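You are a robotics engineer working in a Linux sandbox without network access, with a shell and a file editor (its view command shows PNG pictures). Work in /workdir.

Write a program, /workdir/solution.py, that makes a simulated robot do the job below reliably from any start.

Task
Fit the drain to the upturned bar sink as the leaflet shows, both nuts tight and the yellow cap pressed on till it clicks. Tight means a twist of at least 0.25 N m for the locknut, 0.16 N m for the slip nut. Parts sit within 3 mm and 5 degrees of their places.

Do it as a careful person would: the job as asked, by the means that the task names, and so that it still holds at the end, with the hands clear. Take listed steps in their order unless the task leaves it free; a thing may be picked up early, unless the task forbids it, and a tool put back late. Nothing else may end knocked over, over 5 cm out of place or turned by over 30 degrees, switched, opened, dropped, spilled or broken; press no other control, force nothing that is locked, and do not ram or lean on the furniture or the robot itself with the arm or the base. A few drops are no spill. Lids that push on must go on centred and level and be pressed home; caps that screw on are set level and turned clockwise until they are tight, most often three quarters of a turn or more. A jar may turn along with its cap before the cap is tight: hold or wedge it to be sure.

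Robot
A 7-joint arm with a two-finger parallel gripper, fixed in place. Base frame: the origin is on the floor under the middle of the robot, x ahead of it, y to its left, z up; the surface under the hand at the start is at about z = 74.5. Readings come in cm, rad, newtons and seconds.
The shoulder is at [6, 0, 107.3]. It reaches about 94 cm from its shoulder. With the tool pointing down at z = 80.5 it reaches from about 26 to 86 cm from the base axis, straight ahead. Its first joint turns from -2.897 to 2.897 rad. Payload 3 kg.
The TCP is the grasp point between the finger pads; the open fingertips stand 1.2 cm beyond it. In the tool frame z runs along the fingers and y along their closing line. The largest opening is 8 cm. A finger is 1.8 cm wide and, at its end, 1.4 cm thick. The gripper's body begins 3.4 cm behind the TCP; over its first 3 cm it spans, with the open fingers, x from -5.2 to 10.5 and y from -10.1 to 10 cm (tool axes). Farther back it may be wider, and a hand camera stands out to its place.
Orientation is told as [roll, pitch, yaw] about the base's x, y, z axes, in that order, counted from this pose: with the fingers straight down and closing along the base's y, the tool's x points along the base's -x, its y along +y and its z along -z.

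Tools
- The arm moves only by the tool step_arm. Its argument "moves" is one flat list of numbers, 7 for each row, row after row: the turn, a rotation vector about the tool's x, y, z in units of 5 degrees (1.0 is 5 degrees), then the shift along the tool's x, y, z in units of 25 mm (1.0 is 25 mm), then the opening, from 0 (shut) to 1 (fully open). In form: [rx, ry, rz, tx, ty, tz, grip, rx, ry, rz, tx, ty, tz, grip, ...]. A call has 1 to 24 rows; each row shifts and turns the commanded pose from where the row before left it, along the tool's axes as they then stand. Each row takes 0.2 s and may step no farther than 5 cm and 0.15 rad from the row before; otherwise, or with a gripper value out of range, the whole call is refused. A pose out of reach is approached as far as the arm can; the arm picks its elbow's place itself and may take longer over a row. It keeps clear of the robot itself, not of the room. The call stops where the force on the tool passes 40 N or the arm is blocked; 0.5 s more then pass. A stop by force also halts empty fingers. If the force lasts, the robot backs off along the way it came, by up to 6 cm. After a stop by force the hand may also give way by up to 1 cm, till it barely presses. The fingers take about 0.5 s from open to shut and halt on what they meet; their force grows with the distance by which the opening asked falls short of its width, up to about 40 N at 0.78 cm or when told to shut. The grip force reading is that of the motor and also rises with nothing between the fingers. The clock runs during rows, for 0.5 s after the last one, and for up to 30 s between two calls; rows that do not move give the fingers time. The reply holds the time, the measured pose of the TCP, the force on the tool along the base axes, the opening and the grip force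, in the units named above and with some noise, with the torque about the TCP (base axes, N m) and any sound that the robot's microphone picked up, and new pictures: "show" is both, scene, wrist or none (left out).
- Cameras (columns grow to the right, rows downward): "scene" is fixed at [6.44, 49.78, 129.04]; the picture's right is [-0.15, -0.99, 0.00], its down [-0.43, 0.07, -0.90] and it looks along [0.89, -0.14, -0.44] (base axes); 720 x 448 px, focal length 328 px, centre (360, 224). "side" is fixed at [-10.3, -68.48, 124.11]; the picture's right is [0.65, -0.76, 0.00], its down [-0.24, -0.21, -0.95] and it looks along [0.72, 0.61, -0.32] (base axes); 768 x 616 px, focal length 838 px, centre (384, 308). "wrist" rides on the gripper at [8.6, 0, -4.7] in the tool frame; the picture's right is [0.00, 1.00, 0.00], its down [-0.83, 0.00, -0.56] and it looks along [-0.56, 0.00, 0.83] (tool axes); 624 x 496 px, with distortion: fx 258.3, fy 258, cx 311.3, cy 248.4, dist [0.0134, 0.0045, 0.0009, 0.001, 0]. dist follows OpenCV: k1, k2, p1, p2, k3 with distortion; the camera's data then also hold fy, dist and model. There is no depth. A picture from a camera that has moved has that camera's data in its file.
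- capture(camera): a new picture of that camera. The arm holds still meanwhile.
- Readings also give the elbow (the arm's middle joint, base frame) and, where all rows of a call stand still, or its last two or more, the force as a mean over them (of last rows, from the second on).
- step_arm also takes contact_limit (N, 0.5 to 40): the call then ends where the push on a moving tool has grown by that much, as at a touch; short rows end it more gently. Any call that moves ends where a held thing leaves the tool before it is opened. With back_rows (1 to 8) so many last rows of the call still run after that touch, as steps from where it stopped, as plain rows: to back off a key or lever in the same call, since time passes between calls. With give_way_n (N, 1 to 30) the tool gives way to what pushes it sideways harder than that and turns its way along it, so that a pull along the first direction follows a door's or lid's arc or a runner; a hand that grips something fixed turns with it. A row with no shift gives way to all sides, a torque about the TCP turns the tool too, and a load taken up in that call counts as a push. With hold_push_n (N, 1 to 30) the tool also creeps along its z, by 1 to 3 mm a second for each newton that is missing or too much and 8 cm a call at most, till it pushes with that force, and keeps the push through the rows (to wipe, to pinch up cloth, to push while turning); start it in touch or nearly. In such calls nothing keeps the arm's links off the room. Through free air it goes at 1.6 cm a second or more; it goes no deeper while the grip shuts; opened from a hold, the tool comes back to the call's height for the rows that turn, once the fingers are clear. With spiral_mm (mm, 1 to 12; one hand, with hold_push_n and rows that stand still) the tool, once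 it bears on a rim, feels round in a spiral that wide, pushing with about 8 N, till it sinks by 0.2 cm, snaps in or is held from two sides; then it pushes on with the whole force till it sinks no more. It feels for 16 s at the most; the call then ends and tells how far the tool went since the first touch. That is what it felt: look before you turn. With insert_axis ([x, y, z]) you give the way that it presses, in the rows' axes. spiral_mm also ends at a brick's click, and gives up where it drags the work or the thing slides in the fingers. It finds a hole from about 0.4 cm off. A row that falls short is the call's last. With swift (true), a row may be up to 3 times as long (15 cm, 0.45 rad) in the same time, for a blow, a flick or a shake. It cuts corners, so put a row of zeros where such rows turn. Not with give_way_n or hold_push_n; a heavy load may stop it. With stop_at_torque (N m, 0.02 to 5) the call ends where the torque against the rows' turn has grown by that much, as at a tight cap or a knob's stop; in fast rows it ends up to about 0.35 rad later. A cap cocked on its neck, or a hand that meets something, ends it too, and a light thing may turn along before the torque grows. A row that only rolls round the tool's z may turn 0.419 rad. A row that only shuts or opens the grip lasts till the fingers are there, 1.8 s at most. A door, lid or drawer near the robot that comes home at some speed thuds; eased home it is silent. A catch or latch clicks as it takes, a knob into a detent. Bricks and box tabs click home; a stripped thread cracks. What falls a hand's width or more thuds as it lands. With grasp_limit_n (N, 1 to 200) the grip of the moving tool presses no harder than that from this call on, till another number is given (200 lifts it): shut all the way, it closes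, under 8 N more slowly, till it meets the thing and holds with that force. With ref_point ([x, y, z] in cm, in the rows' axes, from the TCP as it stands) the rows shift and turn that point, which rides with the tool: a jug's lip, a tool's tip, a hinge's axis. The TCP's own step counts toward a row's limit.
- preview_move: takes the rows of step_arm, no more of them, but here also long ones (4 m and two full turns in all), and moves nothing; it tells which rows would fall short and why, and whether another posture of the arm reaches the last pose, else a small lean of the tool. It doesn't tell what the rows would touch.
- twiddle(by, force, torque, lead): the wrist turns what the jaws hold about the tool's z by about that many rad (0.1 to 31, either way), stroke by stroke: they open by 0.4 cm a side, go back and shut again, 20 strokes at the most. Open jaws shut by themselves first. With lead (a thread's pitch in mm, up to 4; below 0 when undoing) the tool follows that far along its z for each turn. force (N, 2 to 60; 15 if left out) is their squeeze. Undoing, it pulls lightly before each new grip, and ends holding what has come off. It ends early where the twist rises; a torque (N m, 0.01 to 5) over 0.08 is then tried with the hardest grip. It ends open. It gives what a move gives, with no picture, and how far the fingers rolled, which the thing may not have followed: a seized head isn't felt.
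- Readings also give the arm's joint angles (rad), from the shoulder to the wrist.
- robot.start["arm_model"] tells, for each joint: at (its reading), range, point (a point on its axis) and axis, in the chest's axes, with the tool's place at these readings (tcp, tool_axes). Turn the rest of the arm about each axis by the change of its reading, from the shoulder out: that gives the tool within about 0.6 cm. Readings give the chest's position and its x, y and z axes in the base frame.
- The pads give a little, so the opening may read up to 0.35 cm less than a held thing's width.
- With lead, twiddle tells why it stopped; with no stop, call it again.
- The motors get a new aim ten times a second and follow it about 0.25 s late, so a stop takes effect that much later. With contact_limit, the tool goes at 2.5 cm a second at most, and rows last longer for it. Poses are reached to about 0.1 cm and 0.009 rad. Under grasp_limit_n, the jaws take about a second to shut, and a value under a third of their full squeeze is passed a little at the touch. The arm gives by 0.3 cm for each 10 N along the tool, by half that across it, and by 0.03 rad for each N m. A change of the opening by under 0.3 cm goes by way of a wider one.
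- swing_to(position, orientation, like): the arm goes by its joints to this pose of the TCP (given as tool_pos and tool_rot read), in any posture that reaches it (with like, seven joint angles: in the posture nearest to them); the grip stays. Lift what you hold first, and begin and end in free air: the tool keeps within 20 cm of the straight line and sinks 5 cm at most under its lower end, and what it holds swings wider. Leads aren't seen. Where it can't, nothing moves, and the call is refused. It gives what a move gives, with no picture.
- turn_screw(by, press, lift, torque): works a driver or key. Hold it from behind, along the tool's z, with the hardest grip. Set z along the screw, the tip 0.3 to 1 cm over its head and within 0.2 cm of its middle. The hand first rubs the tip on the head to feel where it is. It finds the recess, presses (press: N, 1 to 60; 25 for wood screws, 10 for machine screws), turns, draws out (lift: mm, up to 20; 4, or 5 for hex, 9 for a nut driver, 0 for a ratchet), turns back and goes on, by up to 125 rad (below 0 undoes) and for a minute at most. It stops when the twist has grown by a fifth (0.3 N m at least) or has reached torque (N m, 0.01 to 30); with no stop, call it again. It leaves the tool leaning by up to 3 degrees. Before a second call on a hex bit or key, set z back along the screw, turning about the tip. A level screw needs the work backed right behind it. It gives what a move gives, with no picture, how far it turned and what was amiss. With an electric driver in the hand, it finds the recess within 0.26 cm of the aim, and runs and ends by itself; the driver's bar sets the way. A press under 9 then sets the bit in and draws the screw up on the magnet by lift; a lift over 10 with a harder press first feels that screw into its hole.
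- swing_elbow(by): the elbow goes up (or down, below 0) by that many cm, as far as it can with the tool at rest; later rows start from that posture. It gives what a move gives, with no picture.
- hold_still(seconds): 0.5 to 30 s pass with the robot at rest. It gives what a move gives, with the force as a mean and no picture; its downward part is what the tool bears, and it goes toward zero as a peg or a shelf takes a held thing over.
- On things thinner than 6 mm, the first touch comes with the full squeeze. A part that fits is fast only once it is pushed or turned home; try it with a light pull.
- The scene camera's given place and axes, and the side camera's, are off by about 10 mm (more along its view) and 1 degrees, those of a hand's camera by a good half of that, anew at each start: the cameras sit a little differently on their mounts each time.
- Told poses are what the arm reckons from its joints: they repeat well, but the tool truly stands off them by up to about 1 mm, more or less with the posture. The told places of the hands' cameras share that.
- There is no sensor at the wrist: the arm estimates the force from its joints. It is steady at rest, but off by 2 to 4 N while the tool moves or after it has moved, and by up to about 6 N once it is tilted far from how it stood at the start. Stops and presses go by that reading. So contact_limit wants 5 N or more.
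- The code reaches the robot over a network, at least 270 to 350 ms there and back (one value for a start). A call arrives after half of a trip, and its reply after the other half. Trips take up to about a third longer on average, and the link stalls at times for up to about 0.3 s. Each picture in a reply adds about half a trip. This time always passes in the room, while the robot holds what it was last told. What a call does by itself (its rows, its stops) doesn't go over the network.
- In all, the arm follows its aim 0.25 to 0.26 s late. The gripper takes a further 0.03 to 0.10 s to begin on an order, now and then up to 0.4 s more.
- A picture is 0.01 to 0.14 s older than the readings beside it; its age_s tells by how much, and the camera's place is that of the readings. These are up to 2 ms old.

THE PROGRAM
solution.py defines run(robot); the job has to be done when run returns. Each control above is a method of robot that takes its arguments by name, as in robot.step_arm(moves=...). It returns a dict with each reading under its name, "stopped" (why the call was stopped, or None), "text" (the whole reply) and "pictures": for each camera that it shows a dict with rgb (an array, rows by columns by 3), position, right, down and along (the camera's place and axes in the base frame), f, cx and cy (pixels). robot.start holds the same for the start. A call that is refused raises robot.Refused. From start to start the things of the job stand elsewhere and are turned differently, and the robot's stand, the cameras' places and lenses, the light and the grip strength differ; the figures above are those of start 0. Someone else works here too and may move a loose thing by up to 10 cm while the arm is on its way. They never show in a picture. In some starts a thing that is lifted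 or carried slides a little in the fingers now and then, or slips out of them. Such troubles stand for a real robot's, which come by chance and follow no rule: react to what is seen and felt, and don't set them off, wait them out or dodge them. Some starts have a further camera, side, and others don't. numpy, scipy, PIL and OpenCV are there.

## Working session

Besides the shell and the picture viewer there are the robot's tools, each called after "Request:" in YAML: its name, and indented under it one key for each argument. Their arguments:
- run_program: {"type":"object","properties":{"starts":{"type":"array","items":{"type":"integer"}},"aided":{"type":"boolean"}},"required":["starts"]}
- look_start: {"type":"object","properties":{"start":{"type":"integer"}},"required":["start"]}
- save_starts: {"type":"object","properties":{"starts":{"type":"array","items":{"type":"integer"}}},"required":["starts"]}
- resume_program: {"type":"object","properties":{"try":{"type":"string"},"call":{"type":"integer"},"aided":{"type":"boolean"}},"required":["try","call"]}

Start 0 reads:
time: 0.0
tool_pos: [46.05, 30.08, 117.14]
tool_rot: [-0.002, 0.002, 0.0]
ft_force: [0.0, 0.0, 0.0]
wrist_torque: [0.0, 0.0, 0.0]
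width: 8.0
grasp_force: 0.0
joint angles: [0.632, -0.19, 0.01, 2.025, 0.002, 1.309, 0.642]
elbow: [7.61, 1.3, 139.91]
chest position: [-0.0, -0.01, 107.31]
chest axes: [[1.0, 0.0, 0.0], [0.0, 1.0, 0.0], [0.0, 0.0, 1.0]]
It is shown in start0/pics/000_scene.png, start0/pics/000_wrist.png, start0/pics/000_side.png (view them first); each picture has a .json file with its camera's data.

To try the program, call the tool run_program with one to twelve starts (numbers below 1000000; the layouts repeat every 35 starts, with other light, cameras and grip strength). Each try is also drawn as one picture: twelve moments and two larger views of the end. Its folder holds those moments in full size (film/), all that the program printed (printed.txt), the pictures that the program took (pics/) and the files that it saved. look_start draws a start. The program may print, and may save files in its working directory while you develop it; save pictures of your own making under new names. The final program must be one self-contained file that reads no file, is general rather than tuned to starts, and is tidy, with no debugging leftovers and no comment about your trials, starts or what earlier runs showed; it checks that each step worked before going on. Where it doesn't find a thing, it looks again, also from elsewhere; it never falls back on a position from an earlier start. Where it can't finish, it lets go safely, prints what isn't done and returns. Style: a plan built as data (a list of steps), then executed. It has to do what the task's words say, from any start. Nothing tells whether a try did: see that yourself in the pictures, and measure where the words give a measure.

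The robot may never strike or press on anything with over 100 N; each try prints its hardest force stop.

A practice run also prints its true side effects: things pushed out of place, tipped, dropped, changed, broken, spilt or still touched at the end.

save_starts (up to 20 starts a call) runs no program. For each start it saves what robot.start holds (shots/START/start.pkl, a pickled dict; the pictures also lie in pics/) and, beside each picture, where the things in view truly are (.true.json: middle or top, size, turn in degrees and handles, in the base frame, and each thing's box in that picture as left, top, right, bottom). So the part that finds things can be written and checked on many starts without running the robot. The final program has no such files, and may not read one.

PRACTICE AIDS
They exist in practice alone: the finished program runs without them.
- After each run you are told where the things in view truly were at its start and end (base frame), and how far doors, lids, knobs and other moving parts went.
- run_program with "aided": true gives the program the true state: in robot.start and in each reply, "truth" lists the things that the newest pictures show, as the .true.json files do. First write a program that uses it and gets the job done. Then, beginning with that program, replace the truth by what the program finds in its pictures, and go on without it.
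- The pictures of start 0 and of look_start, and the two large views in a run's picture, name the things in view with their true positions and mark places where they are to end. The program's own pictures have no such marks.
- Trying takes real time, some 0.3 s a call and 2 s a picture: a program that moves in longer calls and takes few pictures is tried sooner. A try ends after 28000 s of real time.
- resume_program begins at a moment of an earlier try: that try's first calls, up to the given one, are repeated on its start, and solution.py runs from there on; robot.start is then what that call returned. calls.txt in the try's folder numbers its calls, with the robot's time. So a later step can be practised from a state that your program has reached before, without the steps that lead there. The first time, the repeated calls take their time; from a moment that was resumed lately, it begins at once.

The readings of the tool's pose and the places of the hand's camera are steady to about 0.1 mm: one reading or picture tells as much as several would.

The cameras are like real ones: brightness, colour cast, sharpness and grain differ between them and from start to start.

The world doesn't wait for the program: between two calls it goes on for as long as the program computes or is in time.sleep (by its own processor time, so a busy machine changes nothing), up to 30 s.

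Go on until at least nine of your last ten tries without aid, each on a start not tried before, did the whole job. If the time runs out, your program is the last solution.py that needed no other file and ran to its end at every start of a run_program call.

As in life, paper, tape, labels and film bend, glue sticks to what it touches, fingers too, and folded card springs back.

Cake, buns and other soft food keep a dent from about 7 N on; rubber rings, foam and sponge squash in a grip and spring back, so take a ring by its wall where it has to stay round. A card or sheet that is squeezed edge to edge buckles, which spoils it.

```bash
cd /workdir; ls -laR . | head -50; cat start0/pics/*.json; nproc; free -g; python3 -V
```

```text
.:
total 16
drwxr-xr-x  4 agent agent 4096 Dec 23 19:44 .
drwxr-xr-x 22 root  root  4096 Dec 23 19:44 ..
drwxr-xr-x  2 agent agent 4096 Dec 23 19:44 pics
drwxr-xr-x  3 agent agent 4096 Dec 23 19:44 start0

./pics:
total 8
drwxr-xr-x 2 agent agent 4096 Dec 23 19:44 .
drwxr-xr-x 4 agent agent 4096 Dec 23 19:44 ..

./start0:
total 12
drwxr-xr-x 3 agent agent 4096 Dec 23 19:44 .
drwxr-xr-x 4 agent agent 4096 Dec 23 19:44 ..
drwxr-xr-x 2 agent agent 4096 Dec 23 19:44 pics

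./start0/pics:
total 1508
drwxr-xr-x 2 agent agent   4096 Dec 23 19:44 .
drwxr-xr-x 3 agent agent   4096 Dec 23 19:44 ..
-rw-r--r-- 1 agent agent    196 Jan  1  1970 000_scene.json
-rw-r--r-- 1 agent agent 537233 Jan  1  1970 000_scene.png
-rw-r--r-- 1 agent agent    195 Jan  1  1970 000_side.json
-rw-r--r-- 1 agent agent 620488 Jan  1  1970 000_side.png
-rw-r--r-- 1 agent agent    271 Jan  1  1970 000_wrist.json
-rw-r--r-- 1 agent agent 359354 Jan  1  1970 000_wrist.png
{"position": [6.44, 49.78, 129.04], "right": [-0.1521, -0.9884, 0.0], "down": [-0.4312, 0.0664, -0.8998], "along": [0.8893, -0.1369, -0.4363], "f": 328.4, "cx": 360.0, "cy": 224.0, "age_s": 0.097}{"position": [-10.3, -68.48, 124.11], "right": [0.6484, -0.7613, 0.0], "down": [-0.2413, -0.2055, -0.9485], "along": [0.7221, 0.615, -0.3169], "f": 838.1, "cx": 384.0, "cy": 308.0, "age_s": 0.11}{"position": [37.46, 30.05, 121.86], "right": [0.0019, 1.0, -0.0021], "down": [0.8283, -0.0004, 0.5603], "along": [0.5603, -0.0028, -0.8283], "f": 258.3, "cx": 311.3, "cy": 248.4, "fy": 258.0, "dist": [0.0134, 0.0045, 0.0009, 0.001, 0], "model": "radial", "age_s": 0.112}2
               total        used        free      shared  buff/cache   available
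Mem:               3           0           3           0           0           3
Swap:              0           0           0
Python 3.13.15
```

View /workdir/start0/pics/000_scene.png

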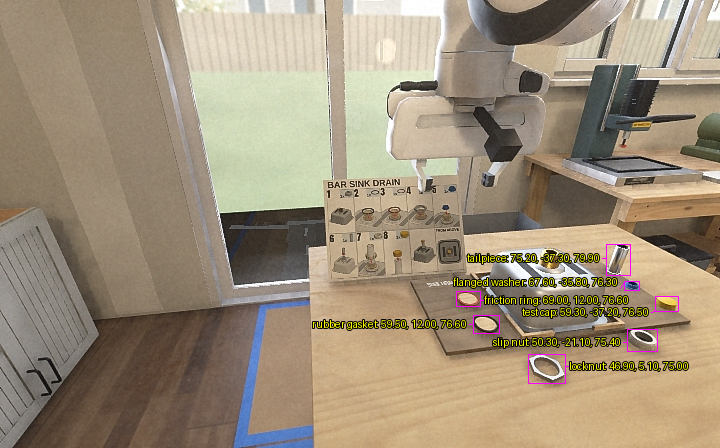

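View /workdir/start0/pics/000_wrist.png

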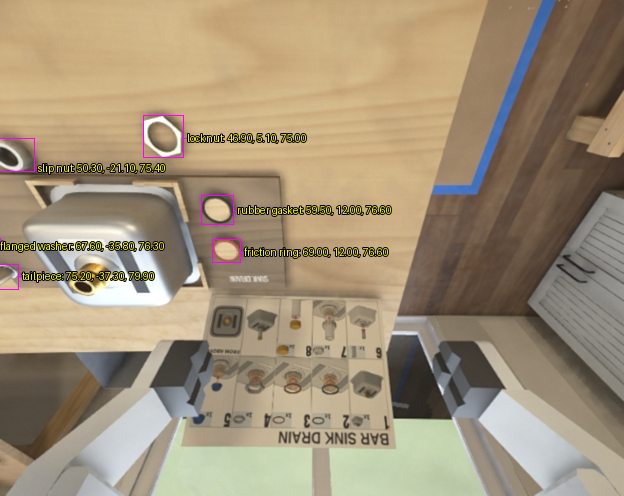

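View /workdir/start0/pics/000_side.png

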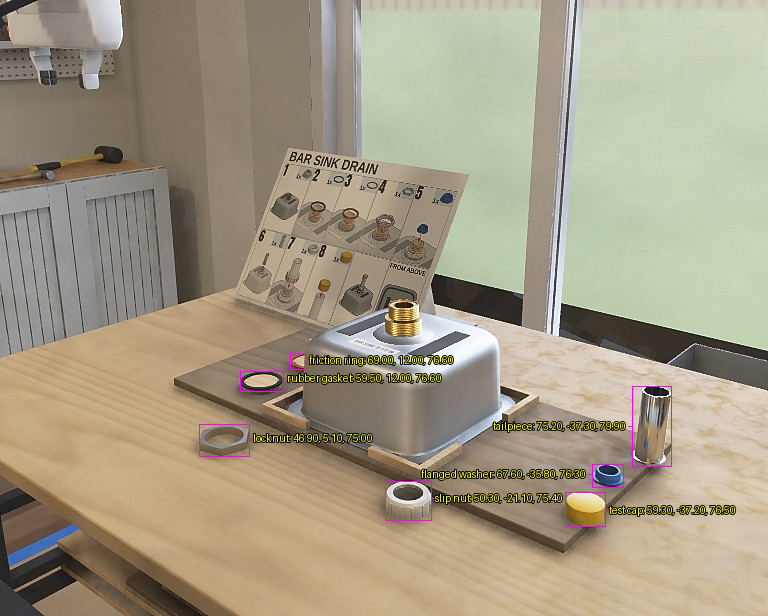

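Request:
save_starts:
  starts: [0,1,2,3,4,5,6,7,8,9,10,11,12,13,14,15,16,17,18,19]

```text
shots/0: start.pkl, pics/000_scene.true.json, pics/000_wrist.true.json, pics/000_side.true.json
shots/1: start.pkl, pics/000_scene.true.json, pics/000_wrist.true.json, pics/000_side.true.json
shots/2: start.pkl, pics/000_scene.true.json, pics/000_wrist.true.json, pics/000_side.true.json
shots/3: start.pkl, pics/000_scene.true.json, pics/000_wrist.true.json, pics/000_side.true.json
shots/4: start.pkl, pics/000_scene.true.json, pics/000_wrist.true.json, pics/000_side.true.json
shots/5: start.pkl, pics/000_scene.true.json, pics/000_wrist.true.json, pics/000_side.true.json
shots/6: start.pkl, pics/000_scene.true.json, pics/000_wrist.true.json, pics/000_side.true.json
shots/7: start.pkl, pics/000_scene.true.json, pics/000_wrist.true.json, pics/000_side.true.json
shots/8: start.pkl, pics/000_scene.true.json, pics/000_wrist.true.json, pics/000_side.true.json
shots/9: start.pkl, pics/000_scene.true.json, pics/000_wrist.true.json, pics/000_side.true.json
shots/10: start.pkl, pics/000_scene.true.json, pics/000_wrist.true.json, pics/000_side.true.json
shots/11: start.pkl, pics/000_scene.true.json, pics/000_wrist.true.json, pics/000_side.true.json
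shots/12: start.pkl, pics/000_scene.true.json, pics/000_wrist.true.json, pics/000_side.true.json
shots/13: start.pkl, pics/000_scene.true.json, pics/000_wrist.true.json, pics/000_side.true.json
shots/14: start.pkl, pics/000_scene.true.json, pics/000_wrist.true.json, pics/000_side.true.json
shots/15: start.pkl, pics/000_scene.true.json, pics/000_wrist.true.json, pics/000_side.true.json
shots/16: start.pkl, pics/000_scene.true.json, pics/000_wrist.true.json, pics/000_side.true.json
shots/17: start.pkl, pics/000_scene.true.json, pics/000_wrist.true.json, pics/000_side.true.json
shots/18: start.pkl, pics/000_scene.true.json, pics/000_wrist.true.json, pics/000_side.true.json
shots/19: start.pkl, pics/000_scene.true.json, pics/000_wrist.true.json, pics/000_side.true.json
```

```bash
cd /workdir; python3 -c "
from PIL import Image
im=Image.open('start0/pics/000_side.png').crop((220,130,490,350)).resize((1350,1100),Image.LANCZOS); im.save('/tmp/a.png')
"; pip list 2>/dev/null
```

```text
(no output)
```

View /tmp/a.png

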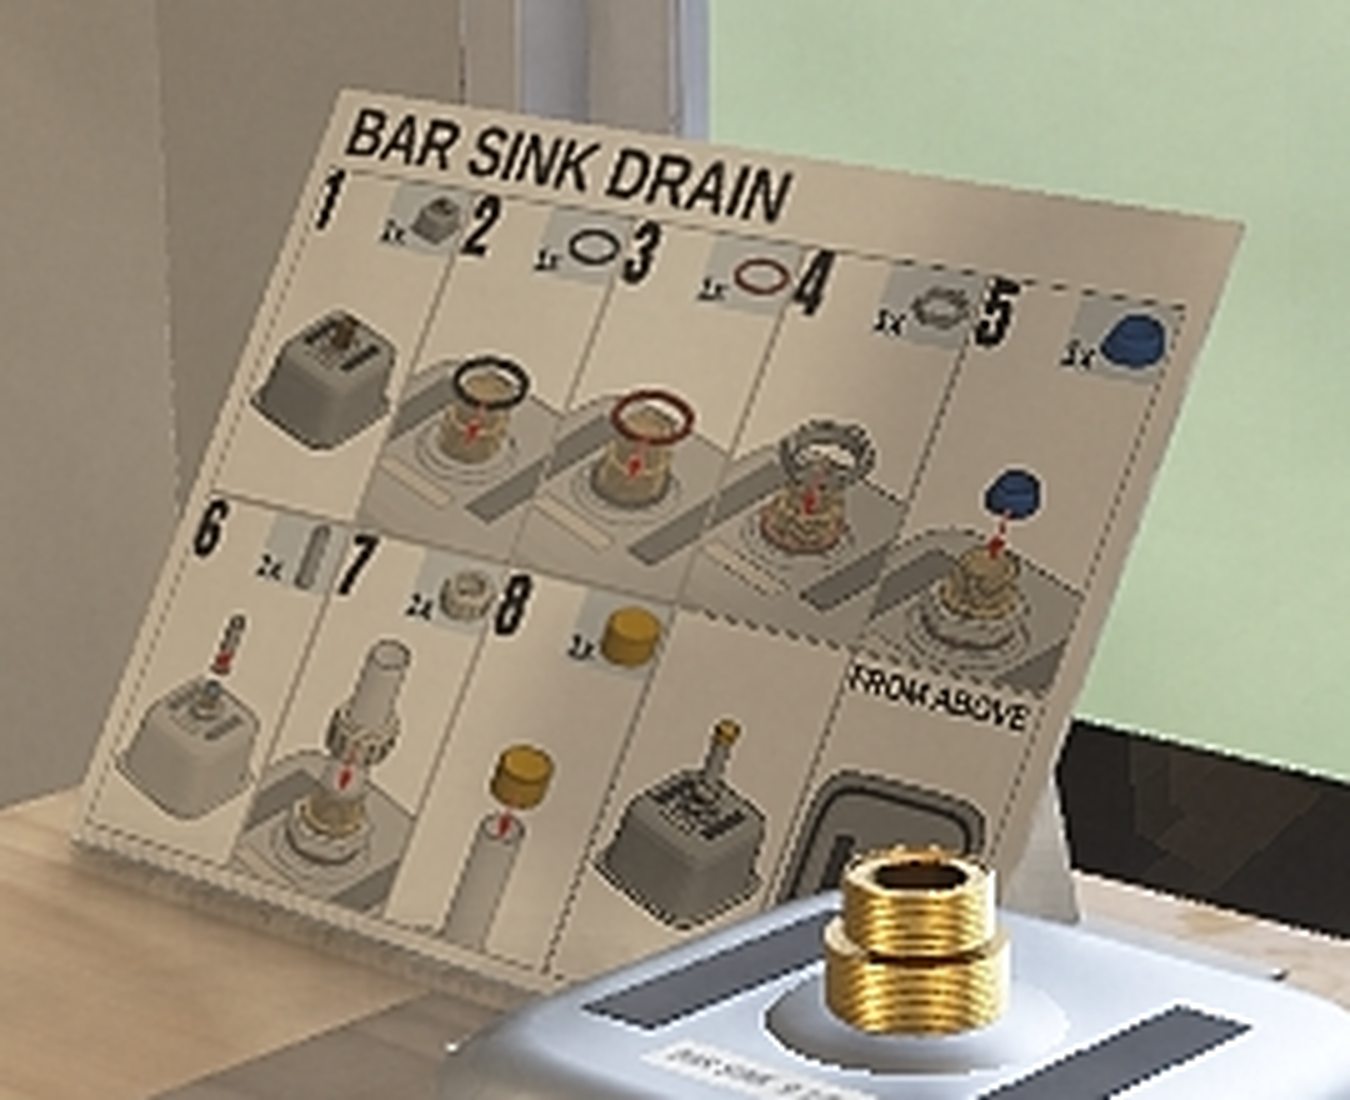

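```bash
cd /workdir; cat shots/0/pics/000_side.true.json; echo; python3 -c "
import pickle,numpy as np
s=pickle.load(open('shots/0/start.pkl','rb'))
for k,v in s.items():
    if k=='pictures':
        for c,p in v.items(): print(c,{a:(b if a!='rgb' else b.shape) for a,b in p.items()})
    else: print(k,repr(v))
"; python3 -c "
import cv2,scipy,numpy;print(cv2.__version__,scipy.__version__,numpy.__version__)"; python3 -c "import matplotlib" ; which gcc g++ cc
```

```text
{"time_s": 0.0, "things": [{"name": "rubber gasket", "centre": [59.5, 12.0, 76.6], "size": [5.8, 5.8, 0.3], "yaw": -90.0, "tilt": 0, "foot_top_z": [76.5, 76.8], "box": [240, 371, 283, 391]}, {"name": "friction ring", "centre": [69.0, 12.0, 76.6], "size": [5.8, 5.8, 0.2], "yaw": -90.0, "tilt": 0, "foot_top_z": [76.5, 76.7], "box": [290, 353, 305, 369]}, {"name": "flanged washer", "centre": [67.6, -35.8, 76.3], "size": [3.3, 3.3, 1.2], "yaw": 136.0, "tilt": 0, "foot_top_z": [75.7, 76.8], "box": [592, 464, 623, 487]}, {"name": "tailpiece", "centre": [75.2, -37.3, 79.9], "size": [3.7, 3.7, 8.5], "yaw": 100.0, "tilt": 0, "foot_top_z": [75.7, 84.2], "box": [632, 386, 671, 466]}, {"name": "locknut", "centre": [46.9, 5.1, 75.0], "size": [5.7, 6.6, 1.0], "yaw": -107.0, "tilt": 0, "foot_top_z": [74.5, 75.5], "box": [199, 424, 249, 456]}, {"name": "slip nut", "centre": [50.3, -21.1, 75.4], "size": [4.8, 4.8, 1.8], "yaw": -10.0, "tilt": 0, "foot_top_z": [74.5, 76.3], "box": [385, 481, 431, 520]}, {"name": "test cap", "centre": [59.3, -37.2, 76.5], "size": [3.9, 3.9, 1.7], "yaw": 70.0, "tilt": 0, "foot_top_z": [75.7, 77.4], "box": [565, 492, 605, 526]}]}
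stopped None
text 'time: 0.0\ntool_pos: [46.05, 30.08, 117.14]\ntool_rot: [-0.002, 0.002, 0.0]\nft_force: [0.0, 0.0, 0.0]\nwrist_torque: [0.0, 0.0, 0.0]\nwidth: 8.0\ngrasp_force: 0.0\njoint angles: [0.632, -0.19, 0.01, 2.025, 0.002, 1.309, 0.642]\nelbow: [7.61, 1.3, 139.91]\nchest position: [-0.0, -0.01, 107.31]\nchest axes: [[1.0, 0.0, 0.0], [0.0, 1.0, 0.0], [0.0, 0.0, 1.0]]'
time 0.0
tool_pos [46.05, 30.08, 117.14]
tool_rot [-0.002, 0.002, 0.0]
ft_force [0.0, 0.0, 0.0]
wrist_torque [0.0, 0.0, 0.0]
width 8.0
grasp_force 0.0
joint angles [0.632, -0.19, 0.01, 2.025, 0.002, 1.309, 0.642]
elbow [7.61, 1.3, 139.91]
chest position [-0.0, -0.01, 107.31]
chest axes [[1.0, 0.0, 0.0], [0.0, 1.0, 0.0], [0.0, 0.0, 1.0]]
scene {'position': array([  6.44,  49.78, 129.04]), 'right': array([-0.1521, -0.9884,  0.    ]), 'down': array([-0.4312,  0.0664, -0.8998]), 'along': array([ 0.8893, -0.1369, -0.4363]), 'f': 328.4, 'cx': 360.0, 'cy': 224.0, 'age_s': 0.097, 'rgb': (448, 720, 3)}
wrist {'position': array([ 37.46,  30.05, 121.86]), 'right': array([ 0.0019,  1.    , -0.0021]), 'down': array([ 8.283e-01, -4.000e-04,  5.603e-01]), 'along': array([ 0.5603, -0.0028, -0.8283]), 'f': 258.3, 'cx': 311.3, 'cy': 248.4, 'fy': 258.0, 'dist': array([0.0134, 0.0045, 0.0009, 0.001 , 0.    ]), 'model': 'radial', 'age_s': 0.112, 'rgb': (496, 624, 3)}
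side {'position': array([-10.3 , -68.48, 124.11]), 'right': array([ 0.6484, -0.7613,  0.    ]), 'down': array([-0.2413, -0.2055, -0.9485]), 'along': array([ 0.7221,  0.615 , -0.3169]), 'f': 838.1, 'cx': 384.0, 'cy': 308.0, 'age_s': 0.11, 'rgb': (616, 768, 3)}
arm_model {'at': [0.63251, -0.19111, 0.01047, 2.02528, 0.00227, 1.30917, 0.6428], 'range': [[-2.86234, 2.86234], [-1.72788, 1.72788], [-2.86234, 2.86234], [0.10472, 3.03687], [-2.86234, 2.86234], [-0.57596, 3.12414], [-3.64774, 2.07694]], 'point': [[6.0, 0.0, 0.0], [6.0, 0.0, 0.0], [1.16, -3.55, 31.03], [7.64, 1.31, 32.59], [39.04, 24.82, 30.55], [39.04, 24.82, 30.55], [46.07, 30.08, 19.84]], 'axis': [[0.0, 0.0, 1.0], [-0.5912, 0.8066, 0.0], [-0.1531, -0.1122, 0.9818], [-0.5995, 0.8004, -0.002], [0.7731, 0.5784, -0.2605], [-0.599, 0.8007, 0.0001], [-0.0016, -0.0011, -1.0]], 'slides': [False, False, False, False, False, False, False], 'tcp': [46.05, 30.07, 9.84], 'tool_axes': [[-1.0, 0.0005, 0.0016], [0.0005, 1.0, -0.0011], [-0.0016, -0.0011, -1.0]]}
4.12.0 1.16.1 2.3.5Traceback (most recent call last):
  File "<string>", line 1, in <module>
    import matplotlib
ModuleNotFoundError: No module named 'matplotlib'
which: no gcc in (/usr/local/sbin:/usr/local/bin:/usr/sbin:/usr/bin:/sbin:/bin)
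which: no g++ in (/usr/local/sbin:/usr/local/bin:/usr/sbin:/usr/bin:/sbin:/bin)
which: no cc in (/usr/local/sbin:/usr/local/bin:/usr/sbin:/usr/bin:/sbin:/bin)
```

Request:
save_starts:
  starts: [20,21,22,23,24,25,26,27,28,29,30,31,32,33,34]

```text
shots/20: start.pkl, pics/000_scene.true.json, pics/000_wrist.true.json, pics/000_side.true.json
shots/21: start.pkl, pics/000_scene.true.json, pics/000_wrist.true.json, pics/000_side.true.json
shots/22: start.pkl, pics/000_scene.true.json, pics/000_wrist.true.json, pics/000_side.true.json
shots/23: start.pkl, pics/000_scene.true.json, pics/000_wrist.true.json, pics/000_side.true.json
shots/24: start.pkl, pics/000_scene.true.json, pics/000_wrist.true.json, pics/000_side.true.json
shots/25: start.pkl, pics/000_scene.true.json, pics/000_wrist.true.json, pics/000_side.true.json
shots/26: start.pkl, pics/000_scene.true.json, pics/000_wrist.true.json, pics/000_side.true.json
shots/27: start.pkl, pics/000_scene.true.json, pics/000_wrist.true.json, pics/000_side.true.json
shots/28: start.pkl, pics/000_scene.true.json, pics/000_wrist.true.json, pics/000_side.true.json
shots/29: start.pkl, pics/000_scene.true.json, pics/000_wrist.true.json, pics/000_side.true.json
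shots/30: start.pkl, pics/000_scene.true.json, pics/000_wrist.true.json, pics/000_side.true.json
shots/31: start.pkl, pics/000_scene.true.json, pics/000_wrist.true.json, pics/000_side.true.json
shots/32: start.pkl, pics/000_scene.true.json, pics/000_wrist.true.json, pics/000_side.true.json
shots/33: start.pkl, pics/000_scene.true.json, pics/000_wrist.true.json, pics/000_side.true.json
shots/34: start.pkl, pics/000_scene.true.json, pics/000_wrist.true.json, pics/000_side.true.json
```

```bash
cd /workdir; python3 -c "
import pickle,json,glob,numpy as np
for i in range(35):
    s=pickle.load(open(f'shots/{i}/start.pkl','rb'))
    T={}
    for f in glob.glob(f'shots/{i}/pics/*.true.json'):
        for t in json.load(open(f))['things']: T[t['name']]=t
    print(i,s['tool_pos'],s['tool_rot'],list(s['pictures']),s['chest position'], s['pictures']['wrist']['rgb'].shape, s['pictures']['wrist']['f'])
    print('    ',' | '.join(f\"{n[:6]} {t['centre'][0]},{t['centre'][1]},{t['foot_top_z'][0]} {t['size'][1]}x{t['size'][2]}\"+(f' TILT{t[\"tilt\"]}' if t['tilt'] else '') for n,t in sorted(T.items())))
"
python3 -c "
import cv2,numpy as np,pickle,os
os.chdir('/workdir')
for cam,n,sc in (('scene',0,0.62),('wrist',0,0.62)):
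  ims=[]
  for i in range(35):
    s=pickle.load(open(f'shots/{i}/start.pkl','rb'))
    im=s['pictures'][cam]['rgb'][:,:,::-1].copy()
    im=cv2.resize(im,(450,300),interpolation=cv2.INTER_AREA)
    cv2.putText(im,str(i),(5,25),0,0.8,(0,0,255),2)
    ims.append(im)
  ims.append(ims[0]*0)
  for k in range(3):
    g=ims[k*12:k*12+12]
    cv2.imwrite(f'/tmp/{cam}{k}.png',np.vstack([np.hstack(g[r*4:r*4+4]) for r in range(3)]))
"
```

```text
0 [46.05, 30.08, 117.14] [-0.002, 0.002, 0.0] ['scene', 'wrist', 'side'] [-0.0, -0.01, 107.31] (496, 624, 3) 258.3
     flange 67.6,-35.8,75.7 3.3x1.2 | fricti 69.0,12.0,76.5 5.8x0.2 | locknu 46.9,5.1,74.5 6.6x1.0 | rubber 59.5,12.0,76.5 5.8x0.3 | slip n 50.3,-21.1,74.5 4.8x1.8 | tailpi 75.2,-37.3,75.7 3.7x8.5 | test c 59.3,-37.2,75.7 3.9x1.7
1 [37.11, 31.23, 111.38] [0.002, 0.0, -0.005] ['scene', 'wrist', 'side'] [-0.01, -0.01, 107.29] (496, 624, 3) 258.3
     bar si 52.3,49.5,75.7 24.0x14.4 | flange 63.6,19.6,75.7 3.3x1.2 | fricti 40.3,64.3,76.5 5.8x0.2 | locknu 24.9,72.4,74.5 6.6x1.0 | rubber 33.6,57.6,76.5 5.8x0.3 | sink j 52.3,49.5,74.5 27.0x2.4 | slip n 45.1,32.0,74.5 4.8x1.8 | tailpi 81.2,25.0,73.5 3.7x8.5 TILT92 | test c 72.9,47.2,75.7 3.9x1.7
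2 [47.96, 26.4, 116.94] [0.0, 0.0, 0.0] ['scene', 'wrist', 'side'] [0.01, -0.02, 107.3] (496, 624, 3) 258.3
     bar si 55.9,53.0,75.7 24.0x14.4 | flange 71.6,42.6,75.7 3.3x1.2 | fricti 43.8,67.9,76.5 5.8x0.2 | locknu 30.1,51.8,74.5 6.6x1.0 | rubber 37.1,61.2,76.5 5.8x0.3 | slip n 82.9,31.0,74.5 4.8x1.8 | tailpi 75.2,35.8,75.7 3.7x8.5 | test c 73.2,21.6,74.5 3.9x1.7
3 [37.75, 26.39, 112.16] [0.0, 0.0, 0.002] ['scene', 'wrist', 'side'] [-0.01, -0.0, 107.3] (496, 624, 3) 258.3
     bar si 52.3,49.5,75.7 24.0x14.4 | flange 64.1,36.3,75.7 3.3x1.2 | fricti 40.3,64.3,76.5 5.8x0.2 | locknu 28.9,70.2,74.4 6.6x1.0 TILT21 | rubber 33.6,57.6,76.5 5.8x0.3 | slip n 81.4,40.9,74.2 4.8x1.8 TILT22 | tailpi 59.2,19.6,74.5 3.7x8.5 | test c 69.1,27.9,75.7 3.9x1.7
4 [39.38, -21.79, 108.18] [0.0, 0.0, 0.0] ['scene', 'wrist', 'side'] [0.0, 0.0, 107.31] (496, 624, 3) 258.3
     bar si 67.0,3.0,75.7 24.0x14.4 | flange 74.7,-20.2,75.7 3.3x1.2 | fricti 69.0,22.0,76.5 5.8x0.2 | locknu 76.7,23.5,75.7 6.6x1.0 | rubber 59.5,22.0,76.5 5.8x0.3 | slip n 78.8,-28.0,74.1 4.8x1.8 TILT26 | tailpi 68.3,-30.3,74.5 3.7x8.5 | test c 60.5,-27.0,75.7 3.9x1.7
5 [39.97, 9.28, 108.26] [0.0, 0.0, 0.0] ['scene', 'wrist', 'side'] [-0.01, -0.02, 107.29] (496, 624, 3) 258.3
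     bar si 72.0,8.0,75.7 24.0x14.4 | flange 81.4,-15.4,75.7 3.3x1.2 | fricti 74.0,27.0,76.5 5.8x0.2 | locknu 74.5,38.0,75.7 6.6x1.0 | rubber 64.5,27.0,76.5 5.8x0.3 | slip n 54.3,5.5,74.5 4.8x1.8 | tailpi 58.7,-25.0,74.5 3.7x8.5 | test c 78.8,-23.7,74.1 3.9x1.7 TILT33
6 [40.25, 8.03, 110.68] [0.0, 0.0, 0.0] ['scene', 'wrist', 'side'] [-0.01, -0.01, 107.31] (496, 624, 3) 258.3
     flange 56.9,32.2,74.2 3.3x1.2 TILT40 | fricti 43.8,67.9,76.5 5.8x0.2 | locknu 26.8,44.1,74.5 6.6x1.0 | rubber 37.1,61.2,76.5 5.8x0.3 | slip n 86.8,37.0,74.4 4.8x1.8 TILT16 | tailpi 62.3,28.6,75.7 3.7x8.5 | test c 78.6,27.2,74.5 3.9x1.7
7 [29.34, 38.67, 112.6] [0.002, 0.0, 0.002] ['scene', 'wrist', 'side'] [-0.0, 0.0, 107.3] (496, 624, 3) 258.3
     bar si 55.9,53.0,75.7 24.0x14.4 | flange 84.1,26.8,74.5 3.3x1.2 | fricti 43.8,67.9,76.5 5.8x0.2 | locknu 28.6,67.7,75.7 6.6x1.0 | rubber 37.1,61.2,76.5 5.8x0.3 | slip n 65.6,21.9,74.3 4.8x1.8 TILT18 | tailpi 51.3,35.3,74.5 3.7x8.5 | test c 70.3,26.9,75.7 3.9x1.7
8 [41.22, 19.25, 116.45] [0.0, 0.002, 0.0] ['scene', 'wrist', 'side'] [-0.0, 0.01, 107.32] (496, 624, 3) 258.3
     flange 76.9,32.7,75.7 3.3x1.2 | fricti 43.8,67.9,76.5 5.8x0.2 | locknu 32.8,72.7,75.7 6.6x1.0 | rubber 37.1,61.2,76.5 5.8x0.3 | slip n 76.9,50.8,75.7 4.8x1.8 | tailpi 85.0,41.3,75.7 3.7x8.5 | test c 65.3,40.3,75.7 3.9x1.7
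9 [26.55, 49.29, 114.15] [0.0, 0.0, 0.0] ['scene', 'wrist', 'side'] [0.01, -0.01, 107.31] (496, 624, 3) 258.3
     bar si 55.9,46.0,75.7 24.0x14.4 | flange 60.5,15.8,74.5 3.3x1.2 | fricti 43.8,60.8,76.5 5.8x0.2 | locknu 35.1,69.3,74.1 6.6x1.0 TILT22 | rubber 37.1,54.1,76.5 5.8x0.3 | slip n 73.3,13.7,74.5 4.8x1.8 | tailpi 72.5,24.9,75.7 3.7x8.5 | test c 78.2,39.3,75.7 3.9x1.7
10 [38.99, 35.21, 113.19] [0.0, 0.0, 0.0] ['scene', 'wrist', 'side'] [-0.01, -0.01, 107.32] (496, 624, 3) 258.3
     bar si 55.9,46.0,75.7 24.0x14.4 | flange 62.6,16.4,74.5 3.3x1.2 | fricti 43.8,60.8,76.5 5.8x0.2 | locknu 33.7,66.3,75.7 6.6x1.0 | rubber 37.1,54.1,76.5 5.8x0.3 | sink j 55.9,46.0,74.5 27.0x2.4 | slip n 73.4,14.3,74.5 4.8x1.8 | tailpi 46.7,31.3,74.5 3.7x8.5 | test c 72.9,30.6,75.7 3.9x1.7
11 [40.93, -26.0, 115.31] [0.0, 0.002, 0.002] ['scene', 'wrist', 'side'] [0.02, -0.01, 107.31] (496, 624, 3) 258.3
     flange 44.2,-23.8,74.5 3.3x1.2 | fricti 69.0,22.0,76.5 5.8x0.2 | locknu 65.2,32.4,75.7 6.6x1.0 | rubber 59.5,22.0,76.5 5.8x0.3 | slip n 50.5,5.4,74.5 4.8x1.8 | tailpi 71.5,-17.9,75.7 3.7x8.5 | test c 50.0,-3.7,74.5 3.9x1.7
12 [46.21, 23.3, 110.78] [0.0, 0.002, 0.0] ['scene', 'wrist', 'side'] [0.01, -0.0, 107.29] (496, 624, 3) 258.3
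     flange 52.8,-23.9,74.3 3.3x1.2 TILT35 | fricti 69.0,12.0,76.5 5.8x0.2 | locknu 63.6,29.6,74.5 6.6x1.0 | rubber 59.5,12.0,76.5 5.8x0.3 | slip n 49.4,-14.4,74.5 4.8x1.8 | tailpi 73.8,-25.4,75.7 3.7x8.5 | test c 53.4,-37.2,74.1 3.9x1.7 TILT26
13 [41.74, -30.61, 113.51] [0.002, 0.0, 0.0] ['scene', 'wrist', 'side'] [-0.01, -0.0, 107.3] (496, 624, 3) 258.3
     flange 52.0,-24.4,74.4 3.3x1.2 TILT24 | fricti 69.0,17.0,76.5 5.8x0.2 | locknu 69.3,28.4,75.7 6.6x1.0 | rubber 59.5,17.0,76.5 5.8x0.3 | slip n 75.3,-21.5,75.7 4.8x1.8 | tailpi 61.2,-28.4,75.7 3.7x8.5 | test c 70.0,-35.5,74.5 3.9x1.7
14 [40.79, 15.43, 117.46] [0.0, 0.0, 0.0] ['scene', 'wrist', 'side'] [-0.0, 0.0, 107.3] (496, 624, 3) 258.3
     flange 44.4,-18.6,74.5 3.3x1.2 | fricti 69.0,12.0,76.5 5.8x0.2 | locknu 58.4,26.4,74.3 6.6x1.0 TILT13 | rubber 59.5,12.0,76.5 5.8x0.3 | slip n 61.8,-38.5,74.3 4.8x1.8 TILT29 | tailpi 80.3,-27.6,75.7 3.7x8.5 | test c 74.6,-39.7,74.3 3.9x1.7 TILT20
15 [51.91, 20.33, 112.16] [0.0, 0.0, 0.002] ['scene', 'wrist', 'side'] [0.02, -0.02, 107.29] (496, 624, 3) 258.3
     bar si 67.0,-7.0,75.7 24.0x14.4 | flange 66.5,-23.5,75.7 3.3x1.2 | fricti 69.0,12.0,76.5 5.8x0.2 | locknu 70.8,21.0,75.7 6.6x1.0 | rubber 59.5,12.0,76.5 5.8x0.3 | slip n 75.4,-28.9,75.7 4.8x1.8 | tailpi 49.1,-26.7,74.5 3.7x8.5 | test c 70.5,-40.3,74.5 3.9x1.7
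16 [49.62, 17.75, 115.83] [-0.002, 0.0, 0.0] ['scene', 'wrist', 'side'] [0.0, -0.02, 107.31] (496, 624, 3) 258.3
     flange 44.2,39.8,75.7 3.3x1.2 | locknu 13.1,52.9,74.5 6.6x1.0 | rubber 19.4,71.8,76.5 5.8x0.3 | slip n 32.8,44.1,74.5 4.8x1.8 | tailpi 48.9,51.8,75.7 3.7x8.5 | test c 67.5,48.2,74.3 3.9x1.7 TILT34
17 [43.01, 28.65, 111.29] [0.002, 0.002, 0.0] ['scene', 'wrist', 'side'] [-0.01, -0.03, 107.3] (496, 624, 3) 258.3
     flange 63.9,-27.3,75.7 3.3x1.2 | fricti 69.0,17.0,76.5 5.8x0.2 | locknu 56.2,27.0,75.7 6.6x1.0 | rubber 59.5,17.0,76.5 5.8x0.3 | slip n 78.7,-31.6,75.7 4.8x1.8 | tailpi 77.4,-23.3,75.7 3.7x8.5 | test c 59.0,-19.9,75.7 3.9x1.7
18 [14.62, 45.4, 116.85] [0.0, 0.0, 0.0] ['scene', 'wrist', 'side'] [-0.01, 0.01, 107.29] (496, 624, 3) 258.3
     flange 57.7,15.2,74.5 3.3x1.2 | fricti 40.3,64.3,76.5 5.8x0.2 | locknu 46.0,71.6,75.7 6.6x1.0 | rubber 33.6,57.6,76.5 5.8x0.3 | slip n 56.3,24.9,74.1 4.8x1.8 TILT22 | tailpi 64.1,30.0,75.7 3.7x8.5 | test c 73.9,43.3,75.7 3.9x1.7
19 [0.25, 43.57, 116.93] [0.002, 0.002, 0.0] ['scene', 'wrist', 'side'] [0.01, 0.03, 107.29] (496, 624, 3) 258.3
     flange 44.2,35.4,74.5 3.3x1.2 | fricti 40.3,64.3,76.5 5.8x0.2 | locknu 25.2,64.1,75.7 6.6x1.0 | rubber 33.6,57.6,76.5 5.8x0.3 | slip n 78.7,37.5,75.7 4.8x1.8 | tailpi 73.8,32.0,75.7 3.7x8.5 | test c 60.7,31.4,75.7 3.9x1.7
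20 [17.35, 52.63, 111.17] [0.0, 0.0, -0.002] ['scene', 'wrist', 'side'] [0.0, -0.0, 107.29] (496, 624, 3) 258.3
     bar si 52.3,56.6,75.7 24.0x14.4 | flange 70.4,28.9,74.4 3.3x1.2 TILT25 | fricti 40.3,71.4,76.5 5.8x0.2 | locknu 24.6,75.3,74.4 6.6x1.0 TILT14 | rubber 33.6,64.7,76.5 5.8x0.3 | slip n 55.4,31.3,74.3 4.8x1.8 TILT16 | tailpi 33.3,49.4,74.5 3.7x8.5 | test c 82.9,43.7,74.3 3.9x1.7 TILT31
21 [54.47, 5.22, 116.03] [0.0, 0.0, 0.0] ['scene', 'wrist', 'side'] [0.0, 0.01, 107.28] (496, 624, 3) 258.3
     bar si 62.0,-7.0,75.7 24.0x14.4 | flange 57.2,-27.3,75.7 3.3x1.2 | fricti 64.0,12.0,76.5 5.8x0.2 | locknu 56.9,32.6,74.5 6.6x1.0 | rubber 54.5,12.0,76.5 5.8x0.3 | sink j 62.0,-7.0,74.5 27.0x2.4 | slip n 64.6,-26.5,75.7 4.8x1.8 | tailpi 46.2,-31.4,74.5 3.7x8.5 | test c 43.8,-17.7,74.5 3.9x1.7
22 [39.62, 3.67, 115.25] [0.0, -0.001, 0.0] ['scene', 'wrist', 'side'] [-0.01, -0.01, 107.3] (496, 624, 3) 258.3
     flange 46.7,28.3,74.5 3.3x1.2 | fricti 40.3,64.3,76.5 5.8x0.2 | locknu 22.8,62.7,74.2 6.6x1.0 TILT19 | rubber 33.6,57.6,76.5 5.8x0.3 | slip n 40.7,37.1,74.5 4.8x1.8 | tailpi 58.1,33.4,75.7 3.7x8.5 | test c 63.9,38.3,75.7 3.9x1.7
23 [52.63, -9.68, 110.16] [0.0, 0.002, 0.0] ['scene', 'wrist', 'side'] [0.0, -0.0, 107.31] (496, 624, 3) 258.3
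     bar si 67.0,-7.0,75.7 24.0x14.4 | flange 50.3,-42.0,74.5 3.3x1.2 | fricti 69.0,12.0,76.5 5.8x0.2 | locknu 71.5,20.6,75.7 6.6x1.0 | rubber 59.5,12.0,76.5 5.8x0.3 | sink j 67.0,-7.0,74.5 27.0x2.4 | slip n 49.5,-12.0,74.5 4.8x1.8 | tailpi 73.4,-37.5,75.7 3.7x8.5 | test c 78.4,-25.3,75.7 3.9x1.7
24 [37.59, 36.49, 107.02] [0.001, -0.002, -0.002] ['scene', 'wrist', 'side'] [-0.0, 0.01, 107.32] (496, 624, 3) 258.3
     bar si 52.3,56.6,75.7 24.0x14.4 | flange 66.1,47.2,75.7 3.3x1.2 | fricti 40.3,71.4,76.5 5.8x0.2 | locknu 27.4,74.5,75.7 6.6x1.0 | rubber 33.6,64.7,76.5 5.8x0.3 | sink j 52.3,56.6,74.5 27.0x2.4 | slip n 61.5,28.7,75.7 4.8x1.8 | tailpi 42.6,41.8,74.5 3.7x8.5 | test c 79.9,41.2,75.7 3.9x1.7
25 [35.34, 33.22, 108.69] [-0.002, 0.002, 0.0] ['scene', 'wrist', 'side'] [0.01, -0.02, 107.29] (496, 624, 3) 258.3
     bar si 48.8,53.0,75.7 24.0x14.4 | flange 39.7,39.6,74.5 3.3x1.2 | fricti 36.8,67.9,76.5 5.8x0.2 | locknu 20.8,42.6,74.5 6.6x1.0 | rubber 30.1,61.2,76.5 5.8x0.3 | sink j 48.8,53.0,74.5 27.0x2.4 | slip n 66.8,30.4,75.7 4.8x1.8 | tailpi 75.6,32.5,74.5 3.7x8.5 | test c 63.4,45.1,75.7 3.9x1.7
26 [34.6, 35.51, 108.35] [0.0, 0.0, 0.002] ['scene', 'wrist', 'side'] [-0.0, -0.0, 107.29] (496, 624, 3) 258.3
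     flange 68.8,-23.6,74.2 3.3x1.2 TILT36 | fricti 69.0,27.0,76.5 5.8x0.2 | locknu 68.9,46.0,74.5 6.6x1.0 | rubber 59.5,27.0,76.5 5.8x0.3 | slip n 65.1,-11.2,75.7 4.8x1.8 | tailpi 49.0,-2.2,74.5 3.7x8.5 | test c 51.4,-16.8,74.5 3.9x1.7
27 [40.09, 8.85, 115.99] [0.0, -0.001, 0.0] ['scene', 'wrist', 'side'] [-0.02, -0.01, 107.29] (496, 624, 3) 258.3
     bar si 62.0,-2.0,75.7 24.0x14.4 | flange 74.5,-35.6,74.5 3.3x1.2 | fricti 64.0,17.0,76.5 5.8x0.2 | locknu 58.8,37.0,74.5 6.6x1.0 | rubber 54.5,17.0,76.5 5.8x0.3 | slip n 68.0,-19.3,75.7 4.8x1.8 | tailpi 63.7,-27.0,75.7 3.7x8.5 | test c 58.0,-37.7,74.5 3.9x1.7
28 [39.08, 12.67, 112.48] [0.0, 0.0, -0.002] ['scene', 'wrist', 'side'] [0.0, -0.0, 107.3] (496, 624, 3) 258.3
     bar si 67.0,8.0,75.7 24.0x14.4 | flange 43.7,7.0,74.5 3.3x1.2 | fricti 69.0,27.0,76.5 5.8x0.2 | locknu 43.1,23.3,74.5 6.6x1.0 | rubber 59.5,27.0,76.5 5.8x0.3 | slip n 60.9,-24.2,74.3 4.8x1.8 TILT21 | tailpi 65.9,-7.9,75.7 3.7x8.5 | test c 65.2,-16.6,75.7 3.9x1.7
29 [33.09, -35.52, 107.01] [0.0, 0.0, 0.002] ['scene', 'wrist', 'side'] [0.01, 0.02, 107.3] (496, 624, 3) 258.3
     bar si 62.0,-12.0,75.7 24.0x14.4 | flange 75.4,-38.6,75.7 3.3x1.2 | fricti 64.0,7.0,76.5 5.8x0.2 | locknu 65.8,19.6,74.3 6.6x1.0 TILT19 | rubber 54.5,7.0,76.5 5.8x0.3 | slip n 48.6,-38.8,75.7 4.8x1.8 | tailpi 74.1,-27.7,75.7 3.7x8.5 | test c 47.1,-31.0,74.4 3.9x1.7 TILT23
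30 [49.41, 14.2, 115.0] [0.0, 0.0, 0.0] ['scene', 'wrist', 'side'] [-0.01, 0.01, 107.3] (496, 624, 3) 258.3
     flange 80.4,18.9,74.4 3.3x1.2 TILT41 | fricti 50.9,60.8,76.5 5.8x0.2 | locknu 33.6,55.9,74.2 6.6x1.0 TILT21 | rubber 44.2,54.1,76.5 5.8x0.3 | slip n 80.5,33.7,75.7 4.8x1.8 | tailpi 86.4,41.3,75.7 3.7x8.5 | test c 56.6,29.1,74.5 3.9x1.7
31 [45.99, 29.66, 110.68] [0.0, 0.0, 0.0] ['scene', 'wrist', 'side'] [-0.01, -0.01, 107.3] (496, 624, 3) 258.3
     bar si 62.0,8.0,75.7 24.0x14.4 | flange 40.6,7.7,74.5 3.3x1.2 | fricti 64.0,27.0,76.5 5.8x0.2 | locknu 56.1,38.4,75.7 6.6x1.0 | rubber 54.5,27.0,76.5 5.8x0.3 | sink j 62.0,8.0,74.5 27.0x2.4 | slip n 49.3,-18.3,75.7 4.8x1.8 | tailpi 40.9,-9.0,73.5 3.7x8.5 TILT92 | test c 73.7,-14.0,75.7 3.9x1.7
32 [39.68, 27.9, 112.56] [0.0, 0.0, 0.0] ['scene', 'wrist', 'side'] [-0.01, 0.02, 107.29] (496, 624, 3) 258.3
     bar si 62.0,3.0,75.7 24.0x14.4 | flange 50.0,-26.6,75.7 3.3x1.2 | fricti 64.0,22.0,76.5 5.8x0.2 | locknu 63.2,33.8,75.7 6.6x1.0 | rubber 54.5,22.0,76.5 5.8x0.3 | slip n 44.3,4.9,74.5 4.8x1.8 | tailpi 45.4,-7.5,74.5 3.7x8.5 | test c 44.6,-14.2,74.5 3.9x1.7
33 [11.57, 45.11, 115.59] [0.0, 0.004, -0.003] ['scene', 'wrist', 'side'] [0.0, -0.01, 107.31] (496, 624, 3) 258.3
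     flange 64.3,36.7,75.7 3.3x1.2 | fricti 36.8,67.9,76.5 5.8x0.2 | locknu 26.4,73.9,75.7 6.6x1.0 | rubber 30.1,61.2,76.5 5.8x0.3 | slip n 72.8,30.7,74.2 4.8x1.8 TILT17 | tailpi 72.1,46.3,75.7 3.7x8.5 | test c 69.6,23.2,74.5 3.9x1.7
34 [38.08, 8.6, 109.43] [0.0, 0.0, 0.0] ['scene', 'wrist', 'side'] [-0.01, 0.01, 107.3] (496, 624, 3) 258.3
     bar si 62.0,3.0,75.7 24.0x14.4 | flange 49.1,-14.3,75.7 3.3x1.2 | fricti 64.0,22.0,76.5 5.8x0.2 | locknu 62.3,32.7,75.7 6.6x1.0 | rubber 54.5,22.0,76.5 5.8x0.3 | sink j 62.0,3.0,74.5 27.0x2.4 | slip n 64.2,-16.3,75.7 4.8x1.8 | tailpi 73.6,-15.1,75.7 3.7x8.5 | test c 73.3,-26.8,75.7 3.9x1.7
```

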